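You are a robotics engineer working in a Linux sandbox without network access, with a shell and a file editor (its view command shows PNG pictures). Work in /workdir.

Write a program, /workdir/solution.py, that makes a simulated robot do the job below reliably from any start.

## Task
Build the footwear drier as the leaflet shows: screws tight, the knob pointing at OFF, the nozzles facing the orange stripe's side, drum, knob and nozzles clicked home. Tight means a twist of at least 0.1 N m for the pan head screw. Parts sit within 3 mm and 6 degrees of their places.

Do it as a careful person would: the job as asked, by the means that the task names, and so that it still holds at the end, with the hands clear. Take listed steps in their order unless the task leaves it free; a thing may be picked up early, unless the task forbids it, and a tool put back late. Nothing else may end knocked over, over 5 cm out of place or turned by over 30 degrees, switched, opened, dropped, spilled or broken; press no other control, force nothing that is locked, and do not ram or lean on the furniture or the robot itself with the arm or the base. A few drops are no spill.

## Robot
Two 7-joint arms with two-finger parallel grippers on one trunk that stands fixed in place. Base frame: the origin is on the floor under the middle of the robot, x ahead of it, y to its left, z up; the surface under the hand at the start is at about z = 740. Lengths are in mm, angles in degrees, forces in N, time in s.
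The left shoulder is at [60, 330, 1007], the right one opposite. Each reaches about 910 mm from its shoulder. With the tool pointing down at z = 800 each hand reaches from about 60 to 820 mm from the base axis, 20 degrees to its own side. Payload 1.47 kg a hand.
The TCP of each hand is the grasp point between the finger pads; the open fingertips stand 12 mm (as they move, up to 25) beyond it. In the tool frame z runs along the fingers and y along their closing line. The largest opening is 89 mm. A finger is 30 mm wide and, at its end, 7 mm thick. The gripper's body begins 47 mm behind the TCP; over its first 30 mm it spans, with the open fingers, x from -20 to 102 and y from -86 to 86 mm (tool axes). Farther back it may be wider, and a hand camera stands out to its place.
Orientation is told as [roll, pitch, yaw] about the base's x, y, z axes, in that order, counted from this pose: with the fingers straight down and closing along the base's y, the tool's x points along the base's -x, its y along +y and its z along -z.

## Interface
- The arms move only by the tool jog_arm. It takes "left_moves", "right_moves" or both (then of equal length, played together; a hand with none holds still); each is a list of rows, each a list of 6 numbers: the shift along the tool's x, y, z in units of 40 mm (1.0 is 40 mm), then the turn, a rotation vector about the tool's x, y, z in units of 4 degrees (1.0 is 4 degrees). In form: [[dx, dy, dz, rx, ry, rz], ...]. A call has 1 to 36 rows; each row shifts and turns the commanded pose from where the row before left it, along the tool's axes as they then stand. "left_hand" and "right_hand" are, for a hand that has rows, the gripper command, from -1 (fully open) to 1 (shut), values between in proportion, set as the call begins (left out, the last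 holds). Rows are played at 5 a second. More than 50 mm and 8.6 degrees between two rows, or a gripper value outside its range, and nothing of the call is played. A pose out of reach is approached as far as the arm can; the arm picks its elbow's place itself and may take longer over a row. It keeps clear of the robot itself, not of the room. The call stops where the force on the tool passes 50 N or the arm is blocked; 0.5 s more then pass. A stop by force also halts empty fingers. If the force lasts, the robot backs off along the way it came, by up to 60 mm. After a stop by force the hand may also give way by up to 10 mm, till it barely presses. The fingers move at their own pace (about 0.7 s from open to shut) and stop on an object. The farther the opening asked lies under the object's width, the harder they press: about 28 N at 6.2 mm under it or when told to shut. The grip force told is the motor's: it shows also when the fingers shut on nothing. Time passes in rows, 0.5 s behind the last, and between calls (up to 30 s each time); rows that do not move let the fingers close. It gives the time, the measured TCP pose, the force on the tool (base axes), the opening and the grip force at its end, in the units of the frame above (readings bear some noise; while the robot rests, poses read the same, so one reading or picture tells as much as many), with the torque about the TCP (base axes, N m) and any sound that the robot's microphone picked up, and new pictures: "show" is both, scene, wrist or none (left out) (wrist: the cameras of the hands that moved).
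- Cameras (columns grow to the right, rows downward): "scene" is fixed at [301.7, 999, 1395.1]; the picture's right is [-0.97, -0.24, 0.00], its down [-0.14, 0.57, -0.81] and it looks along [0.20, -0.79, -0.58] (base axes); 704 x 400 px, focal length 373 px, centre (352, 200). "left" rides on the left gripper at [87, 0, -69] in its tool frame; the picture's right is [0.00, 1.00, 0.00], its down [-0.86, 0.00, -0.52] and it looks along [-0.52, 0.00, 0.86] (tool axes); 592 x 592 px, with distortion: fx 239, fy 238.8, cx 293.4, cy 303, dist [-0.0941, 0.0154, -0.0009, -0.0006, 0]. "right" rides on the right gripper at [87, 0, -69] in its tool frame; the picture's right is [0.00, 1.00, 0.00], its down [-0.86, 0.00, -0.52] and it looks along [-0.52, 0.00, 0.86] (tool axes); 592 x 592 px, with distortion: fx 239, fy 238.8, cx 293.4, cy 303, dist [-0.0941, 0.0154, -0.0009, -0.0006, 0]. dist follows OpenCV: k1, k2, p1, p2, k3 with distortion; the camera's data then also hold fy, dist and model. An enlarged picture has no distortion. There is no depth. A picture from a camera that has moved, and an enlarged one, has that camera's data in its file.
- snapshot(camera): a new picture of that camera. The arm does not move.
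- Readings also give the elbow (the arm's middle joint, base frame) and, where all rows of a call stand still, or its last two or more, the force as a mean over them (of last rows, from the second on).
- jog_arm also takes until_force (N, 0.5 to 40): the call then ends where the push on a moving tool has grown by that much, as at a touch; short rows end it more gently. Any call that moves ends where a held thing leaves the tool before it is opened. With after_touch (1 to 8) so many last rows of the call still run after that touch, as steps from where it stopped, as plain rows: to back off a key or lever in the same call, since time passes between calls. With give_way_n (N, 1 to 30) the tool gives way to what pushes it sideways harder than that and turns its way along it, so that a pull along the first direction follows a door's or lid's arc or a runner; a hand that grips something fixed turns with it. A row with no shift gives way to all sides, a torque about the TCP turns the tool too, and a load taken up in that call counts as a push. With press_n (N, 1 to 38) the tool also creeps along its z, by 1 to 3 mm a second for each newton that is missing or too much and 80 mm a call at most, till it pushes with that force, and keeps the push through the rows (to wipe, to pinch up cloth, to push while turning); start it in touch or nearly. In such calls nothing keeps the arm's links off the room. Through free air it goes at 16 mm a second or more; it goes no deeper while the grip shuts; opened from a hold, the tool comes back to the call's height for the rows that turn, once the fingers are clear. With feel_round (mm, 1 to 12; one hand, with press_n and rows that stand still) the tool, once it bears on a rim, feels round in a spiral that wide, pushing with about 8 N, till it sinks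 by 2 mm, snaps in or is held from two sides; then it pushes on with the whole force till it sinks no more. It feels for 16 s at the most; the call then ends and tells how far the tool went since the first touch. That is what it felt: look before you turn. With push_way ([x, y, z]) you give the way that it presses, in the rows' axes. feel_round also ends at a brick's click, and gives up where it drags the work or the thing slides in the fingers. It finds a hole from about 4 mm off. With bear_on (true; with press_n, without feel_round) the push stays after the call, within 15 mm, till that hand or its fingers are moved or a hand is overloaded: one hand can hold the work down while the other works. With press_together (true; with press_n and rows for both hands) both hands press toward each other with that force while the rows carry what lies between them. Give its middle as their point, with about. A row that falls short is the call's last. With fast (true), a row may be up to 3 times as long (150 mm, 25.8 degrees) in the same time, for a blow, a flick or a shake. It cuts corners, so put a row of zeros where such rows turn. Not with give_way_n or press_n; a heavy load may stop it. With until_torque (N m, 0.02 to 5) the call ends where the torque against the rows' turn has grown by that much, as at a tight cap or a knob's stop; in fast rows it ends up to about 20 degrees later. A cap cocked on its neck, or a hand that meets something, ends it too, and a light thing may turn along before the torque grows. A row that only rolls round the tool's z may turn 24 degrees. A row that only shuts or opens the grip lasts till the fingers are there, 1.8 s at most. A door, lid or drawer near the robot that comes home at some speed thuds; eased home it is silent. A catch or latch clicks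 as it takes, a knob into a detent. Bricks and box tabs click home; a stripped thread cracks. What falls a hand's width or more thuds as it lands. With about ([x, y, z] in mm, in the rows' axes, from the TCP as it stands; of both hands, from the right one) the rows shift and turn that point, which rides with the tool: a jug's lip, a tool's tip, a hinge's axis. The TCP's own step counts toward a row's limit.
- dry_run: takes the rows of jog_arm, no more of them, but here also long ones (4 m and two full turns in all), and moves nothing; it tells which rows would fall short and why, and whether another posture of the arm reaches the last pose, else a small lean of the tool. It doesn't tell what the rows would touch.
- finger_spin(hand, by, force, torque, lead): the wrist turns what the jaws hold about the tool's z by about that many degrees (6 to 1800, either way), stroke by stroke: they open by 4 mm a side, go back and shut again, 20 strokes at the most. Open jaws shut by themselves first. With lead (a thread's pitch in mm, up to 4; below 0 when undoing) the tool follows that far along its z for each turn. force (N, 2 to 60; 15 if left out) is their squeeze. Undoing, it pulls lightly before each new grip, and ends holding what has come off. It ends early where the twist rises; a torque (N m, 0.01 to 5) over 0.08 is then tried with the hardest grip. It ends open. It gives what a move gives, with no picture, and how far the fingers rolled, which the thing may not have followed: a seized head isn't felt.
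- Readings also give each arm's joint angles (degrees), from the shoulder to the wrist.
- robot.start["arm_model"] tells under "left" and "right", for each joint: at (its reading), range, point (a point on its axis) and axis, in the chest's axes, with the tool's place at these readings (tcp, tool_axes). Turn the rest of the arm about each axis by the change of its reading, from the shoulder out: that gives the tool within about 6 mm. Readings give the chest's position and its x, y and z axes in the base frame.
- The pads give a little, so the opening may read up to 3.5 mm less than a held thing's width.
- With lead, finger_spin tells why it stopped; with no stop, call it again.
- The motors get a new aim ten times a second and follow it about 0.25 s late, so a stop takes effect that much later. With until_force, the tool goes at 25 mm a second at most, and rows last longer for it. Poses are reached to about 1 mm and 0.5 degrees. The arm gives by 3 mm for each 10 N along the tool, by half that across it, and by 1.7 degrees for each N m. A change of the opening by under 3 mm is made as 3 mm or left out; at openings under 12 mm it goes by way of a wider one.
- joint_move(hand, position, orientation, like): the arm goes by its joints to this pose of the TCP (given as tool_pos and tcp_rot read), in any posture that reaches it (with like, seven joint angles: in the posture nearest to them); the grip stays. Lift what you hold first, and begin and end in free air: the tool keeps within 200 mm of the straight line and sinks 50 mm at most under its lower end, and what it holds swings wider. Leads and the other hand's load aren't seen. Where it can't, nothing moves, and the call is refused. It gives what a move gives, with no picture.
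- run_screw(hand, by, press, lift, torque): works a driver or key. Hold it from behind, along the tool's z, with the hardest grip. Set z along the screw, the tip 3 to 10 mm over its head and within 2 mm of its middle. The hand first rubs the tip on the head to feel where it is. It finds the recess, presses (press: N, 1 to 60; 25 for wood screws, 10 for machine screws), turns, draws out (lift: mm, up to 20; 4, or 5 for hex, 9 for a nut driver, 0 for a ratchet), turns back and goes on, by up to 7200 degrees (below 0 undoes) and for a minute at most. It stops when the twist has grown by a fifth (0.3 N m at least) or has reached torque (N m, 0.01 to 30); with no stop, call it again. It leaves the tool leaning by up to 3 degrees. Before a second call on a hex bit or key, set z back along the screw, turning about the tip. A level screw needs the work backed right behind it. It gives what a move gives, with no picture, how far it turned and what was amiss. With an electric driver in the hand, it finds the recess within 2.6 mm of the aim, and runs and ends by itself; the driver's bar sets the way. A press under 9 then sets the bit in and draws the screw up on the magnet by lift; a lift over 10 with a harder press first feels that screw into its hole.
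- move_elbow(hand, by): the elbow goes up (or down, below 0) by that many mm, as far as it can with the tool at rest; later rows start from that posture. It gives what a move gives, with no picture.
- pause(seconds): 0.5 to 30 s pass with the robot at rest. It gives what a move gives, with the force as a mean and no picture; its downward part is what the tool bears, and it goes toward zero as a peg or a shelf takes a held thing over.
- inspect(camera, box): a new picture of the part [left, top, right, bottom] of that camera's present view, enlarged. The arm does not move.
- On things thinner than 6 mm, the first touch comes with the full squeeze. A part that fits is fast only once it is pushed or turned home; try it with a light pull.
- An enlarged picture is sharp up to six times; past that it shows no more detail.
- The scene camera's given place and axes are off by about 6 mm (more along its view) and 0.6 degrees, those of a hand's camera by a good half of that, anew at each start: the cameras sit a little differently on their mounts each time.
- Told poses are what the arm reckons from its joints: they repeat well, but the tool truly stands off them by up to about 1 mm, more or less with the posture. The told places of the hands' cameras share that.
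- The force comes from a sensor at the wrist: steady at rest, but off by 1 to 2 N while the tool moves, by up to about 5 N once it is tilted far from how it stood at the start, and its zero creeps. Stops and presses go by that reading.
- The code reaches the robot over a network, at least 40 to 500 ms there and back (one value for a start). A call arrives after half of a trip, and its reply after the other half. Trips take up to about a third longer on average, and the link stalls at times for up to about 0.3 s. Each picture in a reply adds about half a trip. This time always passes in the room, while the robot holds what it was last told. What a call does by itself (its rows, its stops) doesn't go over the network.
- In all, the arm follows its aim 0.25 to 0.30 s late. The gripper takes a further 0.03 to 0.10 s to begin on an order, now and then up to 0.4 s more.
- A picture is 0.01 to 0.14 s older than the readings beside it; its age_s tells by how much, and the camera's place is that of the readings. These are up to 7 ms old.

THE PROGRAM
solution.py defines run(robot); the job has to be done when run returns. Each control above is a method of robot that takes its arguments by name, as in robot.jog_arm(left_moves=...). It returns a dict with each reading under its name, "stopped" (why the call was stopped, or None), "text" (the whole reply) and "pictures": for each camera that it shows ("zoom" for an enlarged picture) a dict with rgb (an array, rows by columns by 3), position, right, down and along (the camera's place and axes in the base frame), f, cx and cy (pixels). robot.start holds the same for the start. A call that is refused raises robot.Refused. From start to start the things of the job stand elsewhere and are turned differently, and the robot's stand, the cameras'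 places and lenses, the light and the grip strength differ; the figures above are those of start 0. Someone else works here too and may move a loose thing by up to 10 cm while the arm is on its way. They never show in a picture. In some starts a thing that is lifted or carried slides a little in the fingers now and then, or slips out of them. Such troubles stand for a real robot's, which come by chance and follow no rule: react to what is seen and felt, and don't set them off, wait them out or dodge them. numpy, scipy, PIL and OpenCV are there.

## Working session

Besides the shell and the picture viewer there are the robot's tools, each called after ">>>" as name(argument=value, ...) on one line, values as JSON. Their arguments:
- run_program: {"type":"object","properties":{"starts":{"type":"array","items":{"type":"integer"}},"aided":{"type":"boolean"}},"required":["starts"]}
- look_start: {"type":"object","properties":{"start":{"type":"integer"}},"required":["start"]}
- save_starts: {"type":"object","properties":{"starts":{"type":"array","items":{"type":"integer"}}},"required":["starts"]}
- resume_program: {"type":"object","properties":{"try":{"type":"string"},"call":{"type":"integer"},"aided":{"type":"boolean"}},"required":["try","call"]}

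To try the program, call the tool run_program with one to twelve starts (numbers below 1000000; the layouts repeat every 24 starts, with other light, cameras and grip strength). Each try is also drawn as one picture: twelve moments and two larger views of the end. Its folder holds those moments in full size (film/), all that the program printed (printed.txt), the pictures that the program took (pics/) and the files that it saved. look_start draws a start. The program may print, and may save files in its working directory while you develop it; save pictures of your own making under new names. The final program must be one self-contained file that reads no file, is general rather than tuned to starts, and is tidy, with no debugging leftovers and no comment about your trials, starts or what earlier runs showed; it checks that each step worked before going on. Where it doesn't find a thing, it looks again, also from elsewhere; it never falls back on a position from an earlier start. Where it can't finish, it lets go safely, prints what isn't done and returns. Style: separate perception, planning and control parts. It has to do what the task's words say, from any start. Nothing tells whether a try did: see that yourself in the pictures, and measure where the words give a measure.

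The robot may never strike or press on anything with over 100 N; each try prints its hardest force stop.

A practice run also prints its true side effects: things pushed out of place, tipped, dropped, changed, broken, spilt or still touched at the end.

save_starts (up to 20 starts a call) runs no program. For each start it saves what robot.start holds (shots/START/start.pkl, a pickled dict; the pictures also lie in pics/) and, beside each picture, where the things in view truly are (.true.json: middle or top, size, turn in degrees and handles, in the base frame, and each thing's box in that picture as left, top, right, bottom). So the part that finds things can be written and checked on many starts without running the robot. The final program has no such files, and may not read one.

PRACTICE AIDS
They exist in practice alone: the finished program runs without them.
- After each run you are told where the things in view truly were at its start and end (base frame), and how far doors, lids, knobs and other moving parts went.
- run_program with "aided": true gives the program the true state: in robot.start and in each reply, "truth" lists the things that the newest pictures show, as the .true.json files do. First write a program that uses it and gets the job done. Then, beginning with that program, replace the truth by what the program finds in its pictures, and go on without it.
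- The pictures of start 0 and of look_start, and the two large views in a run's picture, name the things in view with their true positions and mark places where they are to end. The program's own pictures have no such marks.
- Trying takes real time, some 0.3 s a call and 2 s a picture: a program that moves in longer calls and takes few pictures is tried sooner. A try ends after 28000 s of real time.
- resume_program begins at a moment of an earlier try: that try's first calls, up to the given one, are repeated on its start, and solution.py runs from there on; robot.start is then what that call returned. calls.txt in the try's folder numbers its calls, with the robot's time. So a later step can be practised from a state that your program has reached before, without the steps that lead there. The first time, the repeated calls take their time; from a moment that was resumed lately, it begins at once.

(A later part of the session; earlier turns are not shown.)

```bash
cd /workdir; cat dev/src/40_*.py dev/src/60_*.py
```

```text
def upright(pose):
    """The pose set level on the table."""
    return shift(*pose[:2, 3], TABLE) @ turn(Z, heading(pose[:3, 0]))


def away_from(places):
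    """The region that leaves out these places."""
    return lambda points: np.all([norm((points - place)[:, :2], axis=1) > 15 for place in places], axis=0)


class World:
    """What is known of the table top and of the things on it."""

    SURE, LEAST = 0.62, 0.48                    # merits: beyond doubt from afar, and the least to be believed close by
    FAINT = 0.38                                # with less support than this, a fit has not found its thing

    def __init__(self):
        self.things = [Thing(kind) for kind in INVENTORY]
        self.edges = None

    def all_of(self, kind):
        return [thing for thing in self.things if thing.kind is kind]

    def one(self, kind):
        return self.all_of(kind)[0]

    def besides(self, *left_out):
        """The things that have been found, without the given ones and what rides on these."""
        return [thing for thing in self.things
                if thing.found and not any(thing.rides_on(other) for other in left_out)]

    def loose(self):
        """The parts that the robot may pick up."""
        return [thing for thing in self.besides()
                if thing.base is None and thing.kind.pinches and thing.kind not in (CASE, DRIVER)]

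    def missing(self):
        """The things that the job needs and whose places are not known."""
        return [thing for thing in self.things if not thing.found and thing.kind not in (EASEL, RACK)]

    def is_covered(self, thing):
        top = carry(thing.pose, thing.kind.height * Z)
        return any(other.hides(top + 400 * Z, top[None] - Z, 0)[0] for other in self.besides() if other is not thing)

    def lose(self, thing):
        """Notes that a thing has fallen, and is to be sought under where it was."""
        for rider in self.things:
            if rider.base is thing:
                self.lose(rider)
        thing.ride_on(None)
        thing.pose, thing.found = shift(*thing.heart[:2], TABLE) @ thing.kind.rests[0], False

    def inset(self, points):
        """How far points lie within the edge of the table."""
        return -(points[..., :2] @ self.edges[:, :2].T + self.edges[:, 2]).max(-1)

    def outline_table(self, views):
        self.edges = ConvexHull(table_outline(views)).equations

    def blank_room(self, view):
        """Marks what the view shows beyond the table."""
        points = box(np.arange(250, 1300, 10), np.arange(-700, 1150, 10), (TABLE,))
        view.labels[covered(view, points[self.inset(points) > 0]) == 0] = COLOURS.index("beyond")

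    def open_ground(self, points):
        """Which points lie over the table and not behind the leaflet."""
        open_ = self.inset(points) > 5
        if self.one(EASEL).found:
            local = carry(inv(self.one(EASEL).pose), points)
            open_ &= (local[:, 0] < 0) | (np.abs(local[:, 1]) > 215)
        return open_

    def search(self, thing, views, region=lambda points: True, tumbled=False):
        search = Search(thing.kind, views, self.besides(thing))
        return search.best(lambda points: self.open_ground(points) & region(points), tumbled)

    def discover(self, views, kinds):
        """Takes in the missing things of these kinds that the views show beyond doubt. Screws are too small for that."""
        for thing in self.things:
            if not thing.found and thing.kind in kinds and thing.kind is not SCREW:
                pose, merit = self.search(thing, views)
                if merit > (self.SURE if thing.kind.pinches else self.LEAST):
                    thing.pose, thing.found = pose, True

    def locate(self, thing, views):
        """Fits a loose thing anew in close views, and searches round about if it is not where it was thought to be."""
        if thing.kind is CASE and self.one(PLATE).base is thing:
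            return self._locate_closed(thing, self.one(PLATE), views)
        pose, merit = self._sought(thing, views, self.besides(thing))
        thing.found = merit > self.LEAST
        if thing.found:
            thing.pose = pose
        return merit

    def _sought(self, thing, views, known):
        riders = [Body(other.shape, inv(thing.pose) @ other.pose) for other in self.besides()
                  if other is not thing and other.rides_on(thing)]
        search, place = Search(thing.kind, views, known, riders), thing.heart
        pose, merit = search.refine(thing.pose, 2.0, not thing.kind.is_at_rest(thing.pose))
        if merit < 0.6 and thing.kind in (CASE, PLATE, JIG):
            chase, tilting = Chase(thing.shape, search.labelled), thing.kind is PLATE
            pose, merit = max([(pose, merit)] + [search.refine(guess, 2.0, tilting) for guess in chase.poses(thing.pose, tilting)],
                              key=lambda result: result[1])
        small = thing.shape.radius < 25
        for radius, tumbled, enough in ((15, False, 1 if small else 0.7), (150, False, 0.6), (50, True, 0.55)):
            if merit < enough:
                other, better = search.best(
                    lambda points: (norm((points - place)[:, :2], axis=1) < radius) & (self.inset(points) > 0), tumbled)
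                if better > merit + (0.02 if radius == 15 else 0.08):
                    pose, merit = thing.kind.turned_like(other, thing.pose), better
        return pose, merit

    def _locate_closed(self, case, plate, views):
        """Finds the plate, and then whether the case has gone along with it or has stayed behind."""
        pose, merit = self._sought(plate, views, self.besides(case))
        if merit > self.LEAST:
            under = pose @ inv(plate.local)
            others = [*self.besides(case), Body(PLATE.shape, pose)]
            followed, stayed = (fit(Body(CASE.shape, upright(guess)), views, (2, 2, 0.5, 0.02, 0.02, 1), others)
                                for guess in (under, case.pose))
            if gap(followed[0], under)[0] < 6 and gap(followed[0], under)[1] < 3 and followed[1] > stayed[1] - 0.1:
                case.pose = followed[0]
            else:
                case.pose, plate.base, plate.pose = stayed[0], None, pose
        return merit

    def refit(self, thing, views):
        """Fits a thing anew, and first all that it stands on. Returns False if one of them is not in its place."""
        riders = [other for other in self.besides() if other.base is thing and other.kind not in LEANING]
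        others = [other for other in self.besides() if other is not thing and other not in riders]
        if thing.base is None:
            thing.pose = upright(thing.pose)
            pose, support = fit(thing, views, (2, 2, 0.5, 0.02, 0.02, 1), others, riders=riders, fewest=150)
        elif self.refit(thing.base, views):
            lean = 1.0 if thing.kind in LEANING else 0.02
            spin = 1.0 if len(thing.kind.spins) == 1 else 0.02
            pose, support = fit(thing, views, (0.4, 0.4, 0.3, lean, lean, spin), others, pivot=thing.pose[:3, 3],
                                riders=riders, fewest=40)
        else:
            return False
        if support > self.FAINT:
            thing.pose = pose
        return not 0 < support <= self.FAINT

    def refit_held(self, thing, views):
        """Fits a thing in the hand. It sits much as it was gripped, unless it has slid down or swung in the fingers."""
        hand, others = thing.base, self.besides(thing)
        line, skin = hand.pose[:3, 1], carry(thing.local, thing.shape.skin)
        pinched = skin[np.argsort(np.maximum(np.abs(skin[:, 0]) - 15, np.abs(skin[:, 2] - 6) - 19).clip(0)
                                  - 0.1 * np.abs(skin[:, 1]))[:10]]
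        pivot, fits = carry(hand.pose, pinched.mean(0) * (1, 0, 1)), []
        for way, leeway in ((thing.heart - views[0].eye, (1, 0.4, 0.2, 1, 1, 1)), (-Z, (1.5, 0.4, 5, 1, 6, 1))):
            side = unit(np.cross(line, way))
            fits.append(fit(thing, views, leeway, others, np.c_[side, line, np.cross(side, line)], pivot))
        firm, slid = fits
        thing.pose, support = slid if slid[1] > firm[1] + 0.06 else firm
        return support > self.FAINT

    def measure(self, thing, views):
        """Fits a part that has been put in its seat, but may stand high or askew there. Returns whether it was seen."""
        if not self.refit(thing.base, views):
            return False
        spin = 3.0 if len(thing.kind.spins) == 1 else 0.02
        thing.pose, support = fit(thing, views, (0.5, 0.5, 2.5, 1.5, 1.5, spin), self.besides(thing), pivot=thing.pose[:3, 3])
        return support > self.FAINT

    def notice_gone(self, view):
        """Gives up the loose things in whose places the view shows the bare table."""
        for thing in self.loose():
            skin = carry(thing.pose, thing.shape.skin[:60])
            if thing.kind is not SCREW and view.frames(skin, 40).all() and norm(thing.heart - view.eye) < 450:
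                bare = is_one_of(view.sample(view.labels, skin), ["table"])
                if bare.mean() > 0.6:
                    thing.found = False


# ======================================================================================================
# CONTROL
# ======================================================================================================

class Trouble(Exception):
    """Something has not gone as planned, and may be tried again."""


class Arm:
    """One arm with its gripper and its camera."""

    ROW_UNITS, MOST_ROWS, WIDEST = np.array([40, 40, 40, 4, 4, 4]), 36, 88.8

    def __init__(self, robot, side):
        self.robot, self.side = robot, side
        self.shoulder = np.add(robot.start["chest position"], robot.start["arm_model"][side]["point"][0])
        self.load, self.parked, self.snapped = None, False, False
        self.table_hue, self.idle_force = None, 0.0     # how its camera shows the table; what its wrist reads in free air
        self.parking = pointing_down((*self.shoulder[:2] + (260, 130 * np.sign(self.shoulder[1])), TABLE + 360))
        self._read(robot.start)
        self.aim, self.readings = self.pose, 1          # the commanded pose, as judged from so many readings
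        picture = robot.start["pictures"][side]
        left, _, right = np.linalg.svd(np.c_[picture["right"], picture["down"], picture["along"]])
        self.mount = inv(self.pose) @ frame(left @ right, picture["position"])

    def _read(self, reply):
        place, angles, self.opening, self.elbow, joints = (
            reply[f"{self.side}_{name}"] for name in ("tool_pos", "tcp_rot", "opening", "elbow", "joint angles"))
        self.pose = frame(Rotation.from_euler("xyz", angles, degrees=True).as_matrix() @ HAND_DOWN, place)
        self.twist = joints[6] * np.sign(self.shoulder[1])
        self.snapped |= "snap" in str(reply.get("heard"))
        return reply

    def _call(self, name, **arguments):
        try:
            return getattr(self.robot, name)(**arguments)
        except self.robot.Refused as refusal:
            raise Trouble(f"{name} was refused: {refusal}") from None

    def _rows(self, poses, stride):
        rows, at = [], self.aim
        for pose in poses:
            distance, angle = gap(at, pose)
            count = max(1, int(np.ceil(max(distance / stride, angle / min(stride, 6)))))
            stops = [between(at, pose, step / count) for step in range(count + 1)]
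            rows += [twist_of(inv(a) @ b) / self.ROW_UNITS for a, b in zip(stops, stops[1:])]
            at = pose
        return rows

    def _jog(self, poses=(), stride=30, still=0, opening=None, **options):
        """Plays rows through the poses and then some that stand still. Returns why it was stopped, if it was."""
        rows = np.round(self._rows(poses, stride) + [np.zeros(6)] * still, 5)
        if opening is not None:
            options[f"{self.side}_hand"] = float(np.clip(1 - 2 * opening / self.WIDEST, -1, 1))
        for part in np.array_split(rows, np.ceil(len(rows) / self.MOST_ROWS)):
            stopped = self._read(self._call("jog_arm", **{f"{self.side}_moves": part.tolist()}, **options))["stopped"]
            if stopped:
                break
        aim = poses[-1] if len(poses) else self.aim
        distance, angle = gap(aim, self.pose)
        if stopped or "press_n" in options or distance > 2 or angle > 1:
            self.aim, self.readings = self.pose, 1
        elif len(poses):
            self.readings = min(self.readings + 1, 5)
            self.aim = between(aim, self.pose, 1 / self.readings)
        if self.load is not None and self.is_empty() and opening is None:
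            raise Trouble(f"the {self.load.kind.name} slipped out of the fingers")
        return stopped

    def is_empty(self):
        return self.opening < 1.5 and self.load.kind is not CASE

    def move(self, *poses, stride=30, opening=None):
        """Goes through the poses in free air, and makes sure of the last."""
        for path in (poses, poses[-1:], poses[-1:]):
            stopped = self._jog(path, stride, opening=opening)
            distance, angle = gap(self.pose, poses[-1])
            if stopped or distance > 25:
                break
            if distance < 1.5 and angle < 1:
                return
        if stopped or distance > 3.5 or angle > 2:
            raise Trouble(f"the {self.side} arm fell {distance:.0f} mm short: {stopped or 'out of reach'}")

    def rise(self, height, stride=30):
        self.move(shift(z=height) @ self.aim, stride=stride)

    def touch(self, pose, force, stride):
        """Goes toward the pose until it meets with a force. Returns whether it did."""
        return bool(self._jog([pose], stride, until_force=force))

    def press(self, force, seconds):
        """Bears straight down, giving way to the sides."""
        self._jog(still=round(5 * seconds), press_n=min(force + max(self.idle_force, 0), 38),
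                  push_way=np.round(-self.pose[2, :3], 4).tolist(), give_way_n=1 if force < 8 else 2)

    def ease(self):
        """Takes the force off after pressing."""
        self.press(1.5, 2)

    def set_opening(self, opening):
        self._jog(still=1 if opening == 0 else 3, opening=opening)

    def pause(self):
        return self._read(self._call("pause", seconds=0.5))

    def raise_elbow(self):
        """Brings the elbow back up, where it has sunk. Returns whether the arm then stands as planned."""
        planned = Posture(self.shoulder, self.pose[None]).elbow[0]
        if planned[2] - self.elbow[2] > 15:
            self._read(self._call("move_elbow", hand=self.side, by=float(planned[2] - self.elbow[2])))
        return norm(planned - self.elbow) < 150

    def unwind(self, pose):
        """Goes up, and then by the joints to an upright pose, with the elbow up and the wrist untwisted."""
        hanging = 0 if self.load is None else self.pose[2, 3] - self.load.corners()[:, 2].min()
        self._jog([shift(z=max(0, pose[2, 3] + hanging - self.pose[2, 3])) @ self.pose])
        like = [-np.sign(self.shoulder[1]) * heading(pose[:3, 3] - self.shoulder), -25, 0, 120, 0, 80, 0]
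        angles = Rotation.from_matrix(pose[:3, :3] @ HAND_DOWN).as_euler("xyz", degrees=True)
        self._read(self._call("joint_move", hand=self.side, position=(pose[:3, 3] + hanging * Z).tolist(),
                              orientation=angles.tolist(), like=like))
        self.aim, self.readings = self.pose, 1

    def run_screw(self, torque):
        """Turns the screw under the held screwdriver. Returns why it stopped, if it did."""
        reply = self._read(self._call("run_screw", hand=self.side, by=3600, press=10, lift=4, torque=torque))
        self.aim, self.readings = self.pose, 1
        return reply["stopped"]

    def look(self):
        """The whole picture of the hand's camera, once the arm is at rest."""
        self.idle_force = self.pause()[f"{self.side}_mean force"][2]
        picture = self._call("snapshot", camera=self.side)["pictures"][self.side]
        return View(picture, self.pose @ self.mount, [Body(hand_shape(round(self.opening)), self.pose)])

    def enlarge(self, view, points):
        """The part of the present view that shows the points, enlarged; none if that is most of the view."""
        pixels = view.project(points)
        low, high = pixels.min(0) - 12, pixels.max(0) + 12
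        half = max((high - low).max() / 2, view.size[0] / 12 + 1)
        if half > view.size[0] / 3:
            return []
        middle = np.clip((low + high) / 2, half, np.array(view.size) - 1 - half)
        picture = self._call("inspect", camera=self.side, box=np.r_[middle - half, middle + half].astype(int).tolist())
        return [View(picture["pictures"]["zoom"], view.pose, view.screens)]
```

```bash
cd /workdir; cat dev/src/50_*.py
```

```text
# ======================================================================================================
# PLANNING
# ======================================================================================================

HAND_DOWN = np.diag([-1.0, 1.0, -1.0])          # the tool's axes where roll, pitch and yaw read zero
HOVER = 70                                      # from this far above a grip the hand takes its last look


def pointing_down(place, yaw=180, lean=0):
    """A tool pose. At yaw 180 the camera is on the far side; a lean raises the camera's side."""
    return shift(*place) @ turn(Z, yaw) @ turn(Y, lean) @ frame(HAND_DOWN)


def excess(value, easy, limit):
    """A cost that is zero up to the easy value, rises to one at the limit, and is infinite beyond it."""
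    share = np.maximum((value - easy) / (limit - easy), 0)
    return np.where(share > 1, np.inf, share ** 2)


def dots(a, b):
    return (a * b).sum(-1, keepdims=True)


class Posture:
    """How an arm stands, with its elbow up, when its tool is at each of the given poses."""

    UPPER_ARM, FOREARM, KINK, WRIST, HAND = 298, 351, np.radians(12.7), 76, 247

    def __init__(self, shoulder, tools):
        along = tools[:, :3, 2]
        flange = tools[:, :3, 3] - self.HAND * along - shoulder
        forearm = unit(flange * (1, 1, 0))
        for _ in range(4):
            outward = unit(forearm - dots(forearm, along) * along)
            wrist = flange - self.WRIST * outward
            stretch = norm(wrist, axis=1, keepdims=True)
            way = wrist / stretch
            up = unit(Z - way[:, 2:] * way)
            ahead = (self.UPPER_ARM ** 2 - self.FOREARM ** 2 + stretch ** 2) / (2 * stretch)
            height = np.sqrt(np.maximum(self.UPPER_ARM ** 2 - ahead ** 2, 0))
            dip = np.arctan2(height, stretch - ahead) + self.KINK
            forearm = np.cos(dip) * way - np.sin(dip) * up
        under = -np.sin(dip) * way - np.cos(dip) * up
        self.wrist, self.elbow = shoulder + wrist, shoulder + ahead * way + height * up
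        self.stretch = stretch[:, 0]
        self.bend = np.degrees(np.arccos(np.clip(dots(forearm, along), -1, 1)))[:, 0]
        self.roll = np.degrees(np.arctan2(np.abs(dots(np.cross(forearm, under), along)), dots(under, along)))[:, 0]
        self.twist = np.degrees(np.arctan2(dots(outward, tools[:, :3, 1]), dots(outward, tools[:, :3, 0])))[:, 0]

    def strain(self, lenient=0):
        """The cost of each posture, leaving out the twist of the last joint."""
        return (1.5 * excess(self.stretch, 570, 636 + 7 * lenient) + excess(-self.stretch, -300, -240 + 30 * lenient)
                + excess(-self.bend, -35, -12 + 6 * lenient) + excess(self.bend, 115, 140 + 10 * lenient)
                + excess(self.roll, 80, 115 + 15 * lenient))

    def cost(self):
        return self.strain() + excess(np.abs(self.twist), 100, 150) + np.abs(self.twist) / 600

    def links(self):
        """Points along the forearm."""
        return self.wrist[:, None] + np.array([0, 0.2, 0.4])[:, None] * (self.elbow - self.wrist)[:, None]


@functools.cache
def hand_cloud(opening, shut_to=None):
    """Points on the hand, the corners first, and for each the margin (see Relief) that it must keep."""
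    solids = hand_shape(opening).solids
    parts = [(solid, 5, 1) for solid in solids[:4]] + [(solid, 8, 2) for solid in solids[4:8]] + [(solids[8], 16, 3)]
    parts += [(Solid(corners), 18, 3) for corners in (box((30, 107), (-15, 15), (-150, -62)),
                                                      box((-55, -30), (-17, 17), (-118, -80)),
                                                      lathe((50, -160), (50, -210), sides=8))]
    if shut_to is not None:
        parts += [(solid, 8, 1) for solid in hand_shape(shut_to).solids[:2]]
    clouds = [(solid.corners, margin) for solid, _, margin in parts]
    clouds += [(solid.skin(spacing), margin) for solid, spacing, margin in parts]
    return (np.vstack([points for points, _ in clouds]).astype(np.float32),
            np.concatenate([np.full(len(points), margin) for points, margin in clouds]))


class Relief:
    """The height of whatever stands on the table, as maps with ever wider margins."""

    CELL, CORNER, SIZE = 2.0, np.float32([100, -800]), (600, 1000)
    MARGINS = [(0, 0), (2, 0.6), (4, 3), (10, 8), (26, 20), (60, 50)]           # sideways and upward
    NARROW, WIDE, FOREARM = 3, 4, 5

    def __init__(self, bodies, floor=TABLE):
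        top = np.full(self.SIZE, floor, np.float32)
        for body in bodies:
            skin = body.skin().astype(np.float32)
            np.maximum.at(top.ravel(), self._cells(skin), skin[:, 2])
        maps, rounds = [], 0
        for sideways, upward in self.MARGINS:
            for rounds in range(rounds + 1, int(sideways / self.CELL) + 1):
                top = cv2.dilate(top, cv2.getStructuringElement(cv2.MORPH_RECT if rounds % 2 else cv2.MORPH_CROSS, (3, 3)))
            maps.append(top + upward)
        self.maps = np.array(maps)

    def _cells(self, points):
        rows, columns = (np.clip(((points[..., axis] - self.CORNER[axis]) / self.CELL).astype(np.int32), 0, size - 1)
                         for axis, size in enumerate(self.SIZE))
        return rows * self.SIZE[1] + columns

    def room(self, points, *margins):
        """How far each cloud of points stands above the relief, for each of the given margins."""
        cells = self._cells(points)
        return [(points[..., 2] - self.maps.ravel()[cells + margin * self.maps[0].size]).min(-1) for margin in margins]

    def cost(self, tools, cloud):
        """The cost of lowering the hand straight down to each pose: infinite if it would touch something."""
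        (points, margins), tools = cloud, tools.astype(np.float32)
        cost = np.full(len(tools), np.inf)
        likely = np.flatnonzero(self.room(carry_all(tools, points[:80]), margins[:80])[0] > 0)
        for part in np.array_split(likely, 1 + len(likely) // 200):
            least, more, most = self.room(carry_all(tools[part], points), margins, margins + 1, margins + 2)
            cost[part] = np.where(least > 0, 0.8 * (more < 0) + 0.3 * (most < 0), np.inf)
        return cost

    def free_ground(self, world):
        """Points on the table, and how far each lies from all things and from the table's edge."""
        points = box(*(corner + self.CELL * np.arange(0, size, 2) for corner, size in zip(self.CORNER, self.SIZE)), (TABLE,))
        bare = self.maps[2, ::2, ::2] < TABLE + 4
        bare &= world.open_ground(points).reshape(bare.shape)
        return points, 2 * self.CELL * cv2.distanceTransform(bare.astype(np.uint8), cv2.DIST_L2, 5).ravel() + 4


def curve(shoulder, start, end, long_way, bulge):
    """Poses from start to end that turn about the vertical. A bulge draws them toward an easy, upright posture."""
    change = end[:3, :3] @ start[:3, :3].T
    yaw = np.degrees(np.arctan2(change[1, 0] - change[0, 1], change[0, 0] + change[1, 1]))
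    tilt = Rotation.from_matrix(turn(Z, -yaw)[:3, :3] @ change).as_rotvec()
    yaw -= np.copysign(360, yaw) * long_way
    count = max(gap(start, end)[0] / 22, (abs(yaw) + np.degrees(norm(tilt))) / 5, 20 * bulge, 1)
    share = np.linspace(0, 1, int(np.ceil(count)) + 1)[:, None]
    axes = (Rotation.from_rotvec(share * np.radians(yaw) * Z) * Rotation.from_rotvec(share * tilt)).as_matrix() @ start[:3, :3]
    places = start[:3, 3] + share * (end - start)[:3, 3]
    pull, outward = bulge * np.sin(np.pi * share), (places - shoulder) * (1, 1, 0)
    poses = np.tile(np.eye(4), (len(share), 1, 1))
    poses[:, :3, :3] = Rotation.from_rotvec(pull * np.cross(axes[:, :, 2], -Z)).as_matrix() @ axes
    poses[:, :3, 3] = places + pull * (450 * unit(outward) - outward)
    return poses


def route(shoulder, relief, start, end, points, twist=None):
    """Poses that take the points (of hand and load) from straight above start to straight above end, or None."""
    for margin, bulge in itertools.product((Relief.WIDE, Relief.NARROW), (0, 0.4, 0.8)):
        for long_way in (False, True):
            poses = curve(shoulder, start, end, long_way, bulge)
            lifts = np.maximum(-relief.room(carry_all(poses, points), margin)[0],
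                               -relief.room(Posture(shoulder, poses).links(), Relief.FOREARM)[0]).clip(0)
            steps = np.abs(np.subtract.outer(np.arange(len(poses)), np.arange(len(poses))))
            poses[:, 2, 3] += (lifts - 25 * np.maximum(steps - 1, 0)).max(1)
            posture = Posture(shoulder, poses)
            twists = np.unwrap(posture.twist, period=360)
            twists += 0 if twist is None else 360 * np.round((twist - twists[0]) / 360)
            strain = np.isinf(posture.strain(lenient=1)) | (np.abs(twists) > max(163, abs(twists[0]) + 1))
            if not strain[2:].any() and not strain[-1] and posture.stretch.max() < 646:
                return poses
    return None


def load_points(kind, grip):
    """Points on a held part, in the tool's frame."""
    return carry(inv(grip), kind.shape.skin[:400])


class Grips:
    """Ways to hold a thing: tool poses in its own frame, with their widths and costs."""

    PADS = [(0, 22, 0), (0, 13, 0.1), (0, 6.5, 0.4), (0, 4, 0.8), (9, 6, 0.9), (-9, 6, 0.9), (11.5, 2.7, 1.6),
            (-11.5, 2.7, 1.6)]                  # where a pad touches: off its middle, back from its tip; and the cost

    def __init__(self, poses, widths, costs):
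        self.poses, self.widths, self.costs = np.array(poses), np.array(widths), np.array(costs)

    @classmethod
    @functools.cache
    def of(cls, kind):
        """All the grips at its pinches with which the open hand keeps clear of the thing itself."""
        skin, grips = kind.shape.skin[:max(100, len(kind.shape.skin) // 8)], []
        for point, line, width, cost in kind.pinches:
            down = unit(np.cross(line, np.cross(-Z if abs(line[2]) < 0.99 else X, line)))
            pinch = frame(np.c_[np.cross(line, down), line, down], point)
            for (side, back, pad_cost), angle in itertools.product(cls.PADS, np.arange(0, 360, 11.25)):
                grip = pinch @ turn(Y, angle) @ shift(-side, 0, back - fingertip(width))
                points = carry(inv(grip), skin)
                near = points[points[:, 2] < fingertip(width) + 5]
                if (hand_shape(pick_opening(width)).distance(near) > np.where(near[:, 2] < -30, 5, 0.5)).all():
                    grips += [(grip @ turn(Z, flip), width, cost + pad_cost) for flip in (0, 180)]
        return cls(*zip(*grips))


def pick_opening(width):
    return round(min(width + np.clip(0.4 * width, 8, 14), 88))


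def release_opening(width):
    return round(max(width + 8, 14))


Move = collections.namedtuple("Move", "cost arm thing start grip width goal final", defaults=[False])
Move.__doc__ = "An arm takes a thing by a grip from its pose at the start to a goal, which is final if it is its seat."


class Planner:
    """Chooses how to move one thing. It shuns the tool poses at which something has gone wrong."""

    RELAY = 1.5                                 # the cost of setting a thing down on the way

    def __init__(self, world, thing, arms, shunned=(), grips=None, ignored=()):
        self.world, self.thing, self.arms, self.shunned = world, thing, arms, shunned
        self.kind, self.around = thing.kind, Relief(world.besides(thing, *ignored))
        if thing.base in arms:
            self.grips = Grips([inv(thing.local)], [thing.base.opening], [0])
            self.starts, self.picks = thing.pose[None], {thing.base: np.zeros((1, 1))}
        else:
            sunk = -self.around.room(thing.corners()[None], 0)[0][0]
            self.grips = grips or Grips.of(self.kind)
            self.starts = shift(z=sunk if 0 < sunk < 1.5 else 0) @ thing.pose @ self.kind.spins
            self.picks = {arm: self.rate(arm, self.starts, HOVER, picking=True) + self.grips.costs for arm in arms}

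    def rate(self, arm, poses, rise, picking=False, wanted=True):
        """The cost of each wanted grip at each pose of the thing, if the hand comes down by rise."""
        grips, relief, ups = self.grips, self.around, poses[:, 2, :3]
        slant, sink = ups @ grips.poses[:, :3, 1].T, -ups @ grips.poses[:, :3, 2].T
        steepest = 0.2 if self.kind.is_at_rest(poses[0]) else 0.4
        which, grip = np.nonzero((np.abs(slant) < steepest) & (sink > 0.42) & wanted)
        tools = poses[which] @ grips.poses[grip]
        low = Posture(arm.shoulder, tools)
        cost = np.maximum(low.cost(), Posture(arm.shoulder, moved(tools, rise * Z)).cost())
        cost += 3.5 * (1 - sink[which, grip]) + 20 * slant[which, grip] ** 2 + 3 * np.maximum(-tools[:, 2, 0], 0)
        cost[relief.room(low.links(), Relief.FOREARM)[0] < 0] = np.inf
        for pose in self.shunned:
            cost += 1.5 * (norm((tools - pose)[:, :3] / (0.6, 0.6, 0.6, 60), axis=(1, 2)) < 1)
        for width in np.unique(grips.widths):
            some = np.flatnonzero((grips.widths[grip] == width) & np.isfinite(cost))
            opening = pick_opening(width) if picking else release_opening(width)
            cost[some] += relief.cost(tools[some], hand_cloud(opening, round(width)))
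        costs = np.full(slant.shape, np.inf)
        costs[which, grip] = cost
        return costs

    def can_pick(self, arm):
        """Which of the grips the arm can take where the thing is now."""
        return np.isfinite(self.picks[arm]).any(0)

    def can_pick_any(self, arm):
        return self.can_pick(arm).any()

    def _move(self, arm, goals, places, rise):
        """The cheapest move to one of the goals for which there is a route."""
        picks, grips = self.picks[arm], self.grips
        totals = picks.min(0) + places.min(0)
        for index in np.argsort(totals)[:4]:
            if np.isfinite(totals[index]):
                start, goal = self.starts[picks[:, index].argmin()], goals[places[:, index].argmin()]
                grip, width = grips.poses[index], grips.widths[index]
                points = np.vstack([hand_cloud(round(width))[0][::3], load_points(self.kind, grip)])
                if route(arm.shoulder, self.around, start @ grip, shift(z=rise) @ goal @ grip, points) is not None:
                    return Move(totals[index], arm, self.thing, start, grip, width, goal)
        return None

    def _spots(self, arms, keep_out=()):
        """Free places on the table that these arms reach, and their costs; the best come first."""
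        relief = Relief([*self.world.besides(self.thing), *keep_out]) if keep_out else self.around
        points, room = relief.free_ground(self.world)
        span = norm(self.kind.shape.corners - self.kind.heart, axis=1).max()
        room = room - (span / 2 if self.kind in PIPES else span)
        distances = np.array([norm((points - arm.shoulder)[:, :2], axis=1) for arm in arms])
        cost = (2.5 * excess(-room, -110, -8) + norm(points - self.thing.heart, axis=1) / 1500
                + (excess(distances, 620, 780) + excess(-distances, -420, -300)).sum(0))
        while np.isfinite(cost.min()):
            spot = points[cost.argmin()]
            yield spot, cost.min()
            cost[norm(points - spot, axis=1) < 80] = np.inf

    def _stands(self, arm, spot, wanted, picking=False):
        """The poses in which the thing can stand at a spot, and for each of them the cost of each wanted grip."""
        stands = shift(*spot) @ np.vstack(self.kind.stands)
        costs = self.rate(arm, (stands[:, None] @ self.kind.spins).reshape(-1, 4, 4), HOVER, picking, wanted)
        return stands, costs.reshape(len(stands), len(self.kind.spins), -1)

    def _set_down(self, arm, spot, sequels):
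        """The move that stands the thing at a spot so that it and its sequel (a cost for each stand) are cheapest."""
        stands, places = self._stands(arm, spot, self.can_pick(arm))
        totals = (places.min(1) + self.picks[arm].min(0)).min(1) + sequels
        for index in np.argsort(totals)[:3]:
            move = np.isfinite(totals[index]) and self._move(arm, stands[index] @ self.kind.spins, places[index], HOVER)
            if move:
                return move._replace(cost=totals[index])
        return None

    def _sequels(self, arm, spot, seats):
        """For each stand at a spot, the cost of going on to the seat: at once, or after standing the thing upright."""
        ends = seats + self.grips.costs
        upright = np.vstack(self.kind.stands)[:, 2, 2] > 0.99
        righting = np.full(len(ends), np.inf)
        if upright.any() and not upright.all():
            righting = self._stands(arm, spot, True)[1][upright].min((0, 1)) + self.grips.costs + 2 * self.RELAY
        picks = self._stands(arm, spot, np.isfinite(np.minimum(ends, righting)), picking=True)[1].min(1)
        return self.RELAY + np.minimum((picks + ends).min(1), np.where(upright, np.inf, (picks + righting).min(1)))

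    def aside(self, keep_out=()):
        """A move to any free place, upright if that can be."""
        tilts = 1 - np.vstack(self.kind.stands)[:, 2, 2]
        return cheapest(self._set_down(arm, spot, cost + 2 * tilts) for arm in filter(self.can_pick_any, self.picks)
                        for spot, cost in itertools.islice(self._spots([arm], keep_out), 4))

    def anyhow(self):
        """A move that lowers the held thing onto a free place, turned just as it is."""
        arm, thing = self.thing.base, self.thing
        lowest = min(thing.corners()[:, 2].min(), carry(arm.pose, hand_cloud(round(arm.opening))[0])[:, 2].min())
        for spot, cost in self._spots([arm]):
            goal = shift(*(spot - (*thing.heart[:2], lowest))) @ thing.pose
            return Move(cost, arm, thing, thing.pose, inv(thing.local), arm.opening, goal)
        return None

    def direct(self, home, rise):
        """The move that takes the thing home with one grip."""
        homes = home @ self.kind.spins
        best = cheapest(self._move(arm, homes, self.rate(arm, homes, rise, wanted=self.can_pick(arm)), rise)
                        for arm in self.picks)
        return best and best._replace(final=True)

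    def toward(self, home, rise):
        """The move that takes the thing home, or the first of the moves that do so by way of the table."""
        best = self.direct(home, rise)
        if best and best.cost < 4.5:
            return best
        seats = {arm: self.rate(arm, home @ self.kind.spins, rise) for arm in self.arms}
        pairs = [(first, second, self._spots({first, second})) for first in filter(self.can_pick_any, self.picks)
                 for second in self.arms if np.isfinite(seats[second]).any()]
        for tried in range(20):
            for first, second, spots in pairs:
                for spot, cost in itertools.islice(spots, 1):
                    sequels = cost + self._sequels(second, spot, seats[second].min(0))
                    if np.isfinite(sequels).any():
                        best = cheapest([best, self._set_down(first, spot, sequels)])
            if best and tried >= 3:
                break
        return best


def cheapest(moves):
    return min(filter(None, moves), key=lambda move: move.cost, default=None)


def plan_clearing(world, thing, arms, shunned, home, rise):
    """A move that takes away one of the loose things which keep this one from being brought home."""
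    near = sorted((other for other in world.loose() if other is not thing),
                  key=lambda other: min(norm((other.heart - place)[:2]) for place in (thing.heart, home[:3, 3]))
                  - other.heart[2])
    for count in range(1, min(len(near), 8) + 1):
        wanted = Planner(world, thing, arms, shunned, ignored=near[:count]).toward(home, rise)
        if wanted:
            hands = [Body(hand_shape(88), pose @ wanted.grip) for pose in (wanted.start, wanted.goal)]
            moves = (Planner(world, other, arms, shunned).aside(hands) for other in reversed(near[:count]))
            return next(filter(None, moves), None)
    return None


def case_place(world, shoulder):
    """Where the case should stand so that an upright tool reaches all of it, and the things that are in the way."""
    case = world.one(CASE)
    steps = box(np.arange(-300, 61, 15), np.arange(-210, 301, 15), np.arange(-90, 91, 15))
    shares = np.linspace(0, 1, 7)
    turns = {yaw: np.array([about(case.pose[:3, 3], turn(Z, yaw * share)) @ case.pose for share in shares])
             for yaw in np.unique(steps[:, 2])}
    paths = moved(np.array([turns[yaw] for yaw in steps[:, 2]]), shares[:, None] * (steps * (1, 1, 0))[:, None])
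    work = carry_all(paths[:, -1], np.array([(*place, 0) for place in SOCKETS + SCREW_HOLES]))
    reach = norm((work - shoulder)[..., :2], axis=2)
    cost = (1.5 * excess(reach.max(1), 560, 622) + excess(-reach.min(1), -380, -320) + norm(steps[:, :2], axis=1) / 150
            + np.abs(steps[:, 2]) / 25 + 1.5 * steps.any(1)
            + excess(-world.inset(carry_all(paths[:, -1], slab((220, 170, 0)))).min(1), -25, -4))
    paths, cost = paths[np.isfinite(cost)], cost[np.isfinite(cost)]
    in_the_way = {}
    for thing in world.besides(case):
        points = carry(thing.pose, np.vstack([thing.shape.skin[:60], thing.shape.corners[::1 + len(thing.shape.corners) // 40]]))
        if thing.kind is EASEL:
            points = carry(thing.pose, box((0,), np.arange(-212, 213, 10), (0,)))
        local = np.abs(carry_all(inv(paths).reshape(-1, 4, 4).astype(np.float32), points.astype(np.float32))[..., :2])
        room = np.maximum(local[..., 0] - 110, local[..., 1] - 85).min(1).reshape(len(paths), -1)
        if thing in world.loose():
            in_the_way[thing] = (room.min(1) < np.clip(room[:, 0] - 1, 3, 12)) | (room[:, -1] < np.minimum(room[:, 0] - 1, 25))
            cost += in_the_way[thing] * (5 if thing.kind is PLATE else 1.5)
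        else:
            cost[room.min(1) < np.minimum(room[:, 0] - 1, 20)] = np.inf
        if thing.kind is DRIVER:
            cost += 3 * excess(-room[:, -1], -120, -30)
    if not np.isfinite(cost).any():
        return case.pose[None], []
    return paths[cost.argmin()], [thing for thing, hit in in_the_way.items() if hit[cost.argmin()]]


def plan_drag(world, arm, path, shunned):
    """The grip on the case's wall with which to draw it along the path."""
    planner = Planner(world, world.one(CASE), [arm], shunned)
    grips = planner.grips
    pulls = carry(path[0], grips.poses[:, :3, 3]) - path[0][:3, 3]
    lever = np.abs(np.cross(pulls, unit((path[-1] - path[0])[:3, 3]))[:, 2])
    totals = (planner.picks[arm][0] + planner.rate(arm, path[1:], HOVER, picking=True).max(0)
              + lever / 60 + excess(grips.poses[:, 2, 2], -1, -0.9))
    best = totals.argmin()
    if np.isfinite(totals[best]):
        return Move(totals[best], arm, planner.thing, path[0], grips.poses[best], grips.widths[best], path[-1])
    return None


def plan_press(arms, relief, point):
    """The arm and the upright pose with which shut fingertips press on a point."""
    tools = np.array([pointing_down(point + fingertip(0) * Z, yaw) for yaw in range(0, 360, 15)])
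    costs = np.array([Posture(arm.shoulder, moved(tools, 25 * Z)).cost() + relief.cost(moved(tools, 10 * Z), hand_cloud(0))
                      for arm in arms])
    arm, tool = np.unravel_index(costs.argmin(), costs.shape)
    return (arms[arm], tools[tool]) if np.isfinite(costs.min()) else (None, None)


def plan_view(arms, world, thing, earlier=()):
    """The arm and the pose from which its camera sees a thing well, and otherwise than from the earlier eyes."""
    others, skin = world.besides(thing), carry(thing.pose, thing.shape.skin[:40])
    relief, points = Relief(world.besides() + [thing]), hand_cloud(88)[0][::3]
    turns = np.array([pointing_down((0, 0, 0), yaw, lean) for yaw in range(0, 360, 30) for lean in (0, 15, 30, 45)])
    options = []
    for arm, extra in itertools.product(arms, (0, 60, 140)):
        cameras = turns @ arm.mount
        distance = 150 + thing.shape.radius + extra
        eyes = thing.heart - distance * unit(cameras[:, :3, 2] - 0.1 * cameras[:, :3, 1])
        tools = moved(turns, eyes - cameras[:, :3, 3])
        cost = Posture(arm.shoulder, tools).cost() + extra / 100 + 0.5 * arm.parked
        cost[relief.room(carry_all(tools, points), Relief.WIDE)[0] < 0] = np.inf
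        for eye in earlier:
            cost += 2 * np.exp(-norm(eyes - eye, axis=1) / 60)
        options += [(cost[index], arm, tools[index], eyes[index]) for index in np.flatnonzero(np.isfinite(cost))]
    options = sorted(options, key=lambda option: option[0])[:40]
    hidden = [np.any([body.hides(eye, skin) for body in others], axis=0).mean() for *_, eye in options]
    if not options:
        return None, None
    return options[np.argmin([option[0] + 5 * share for option, share in zip(options, hidden)])][1:3]
```

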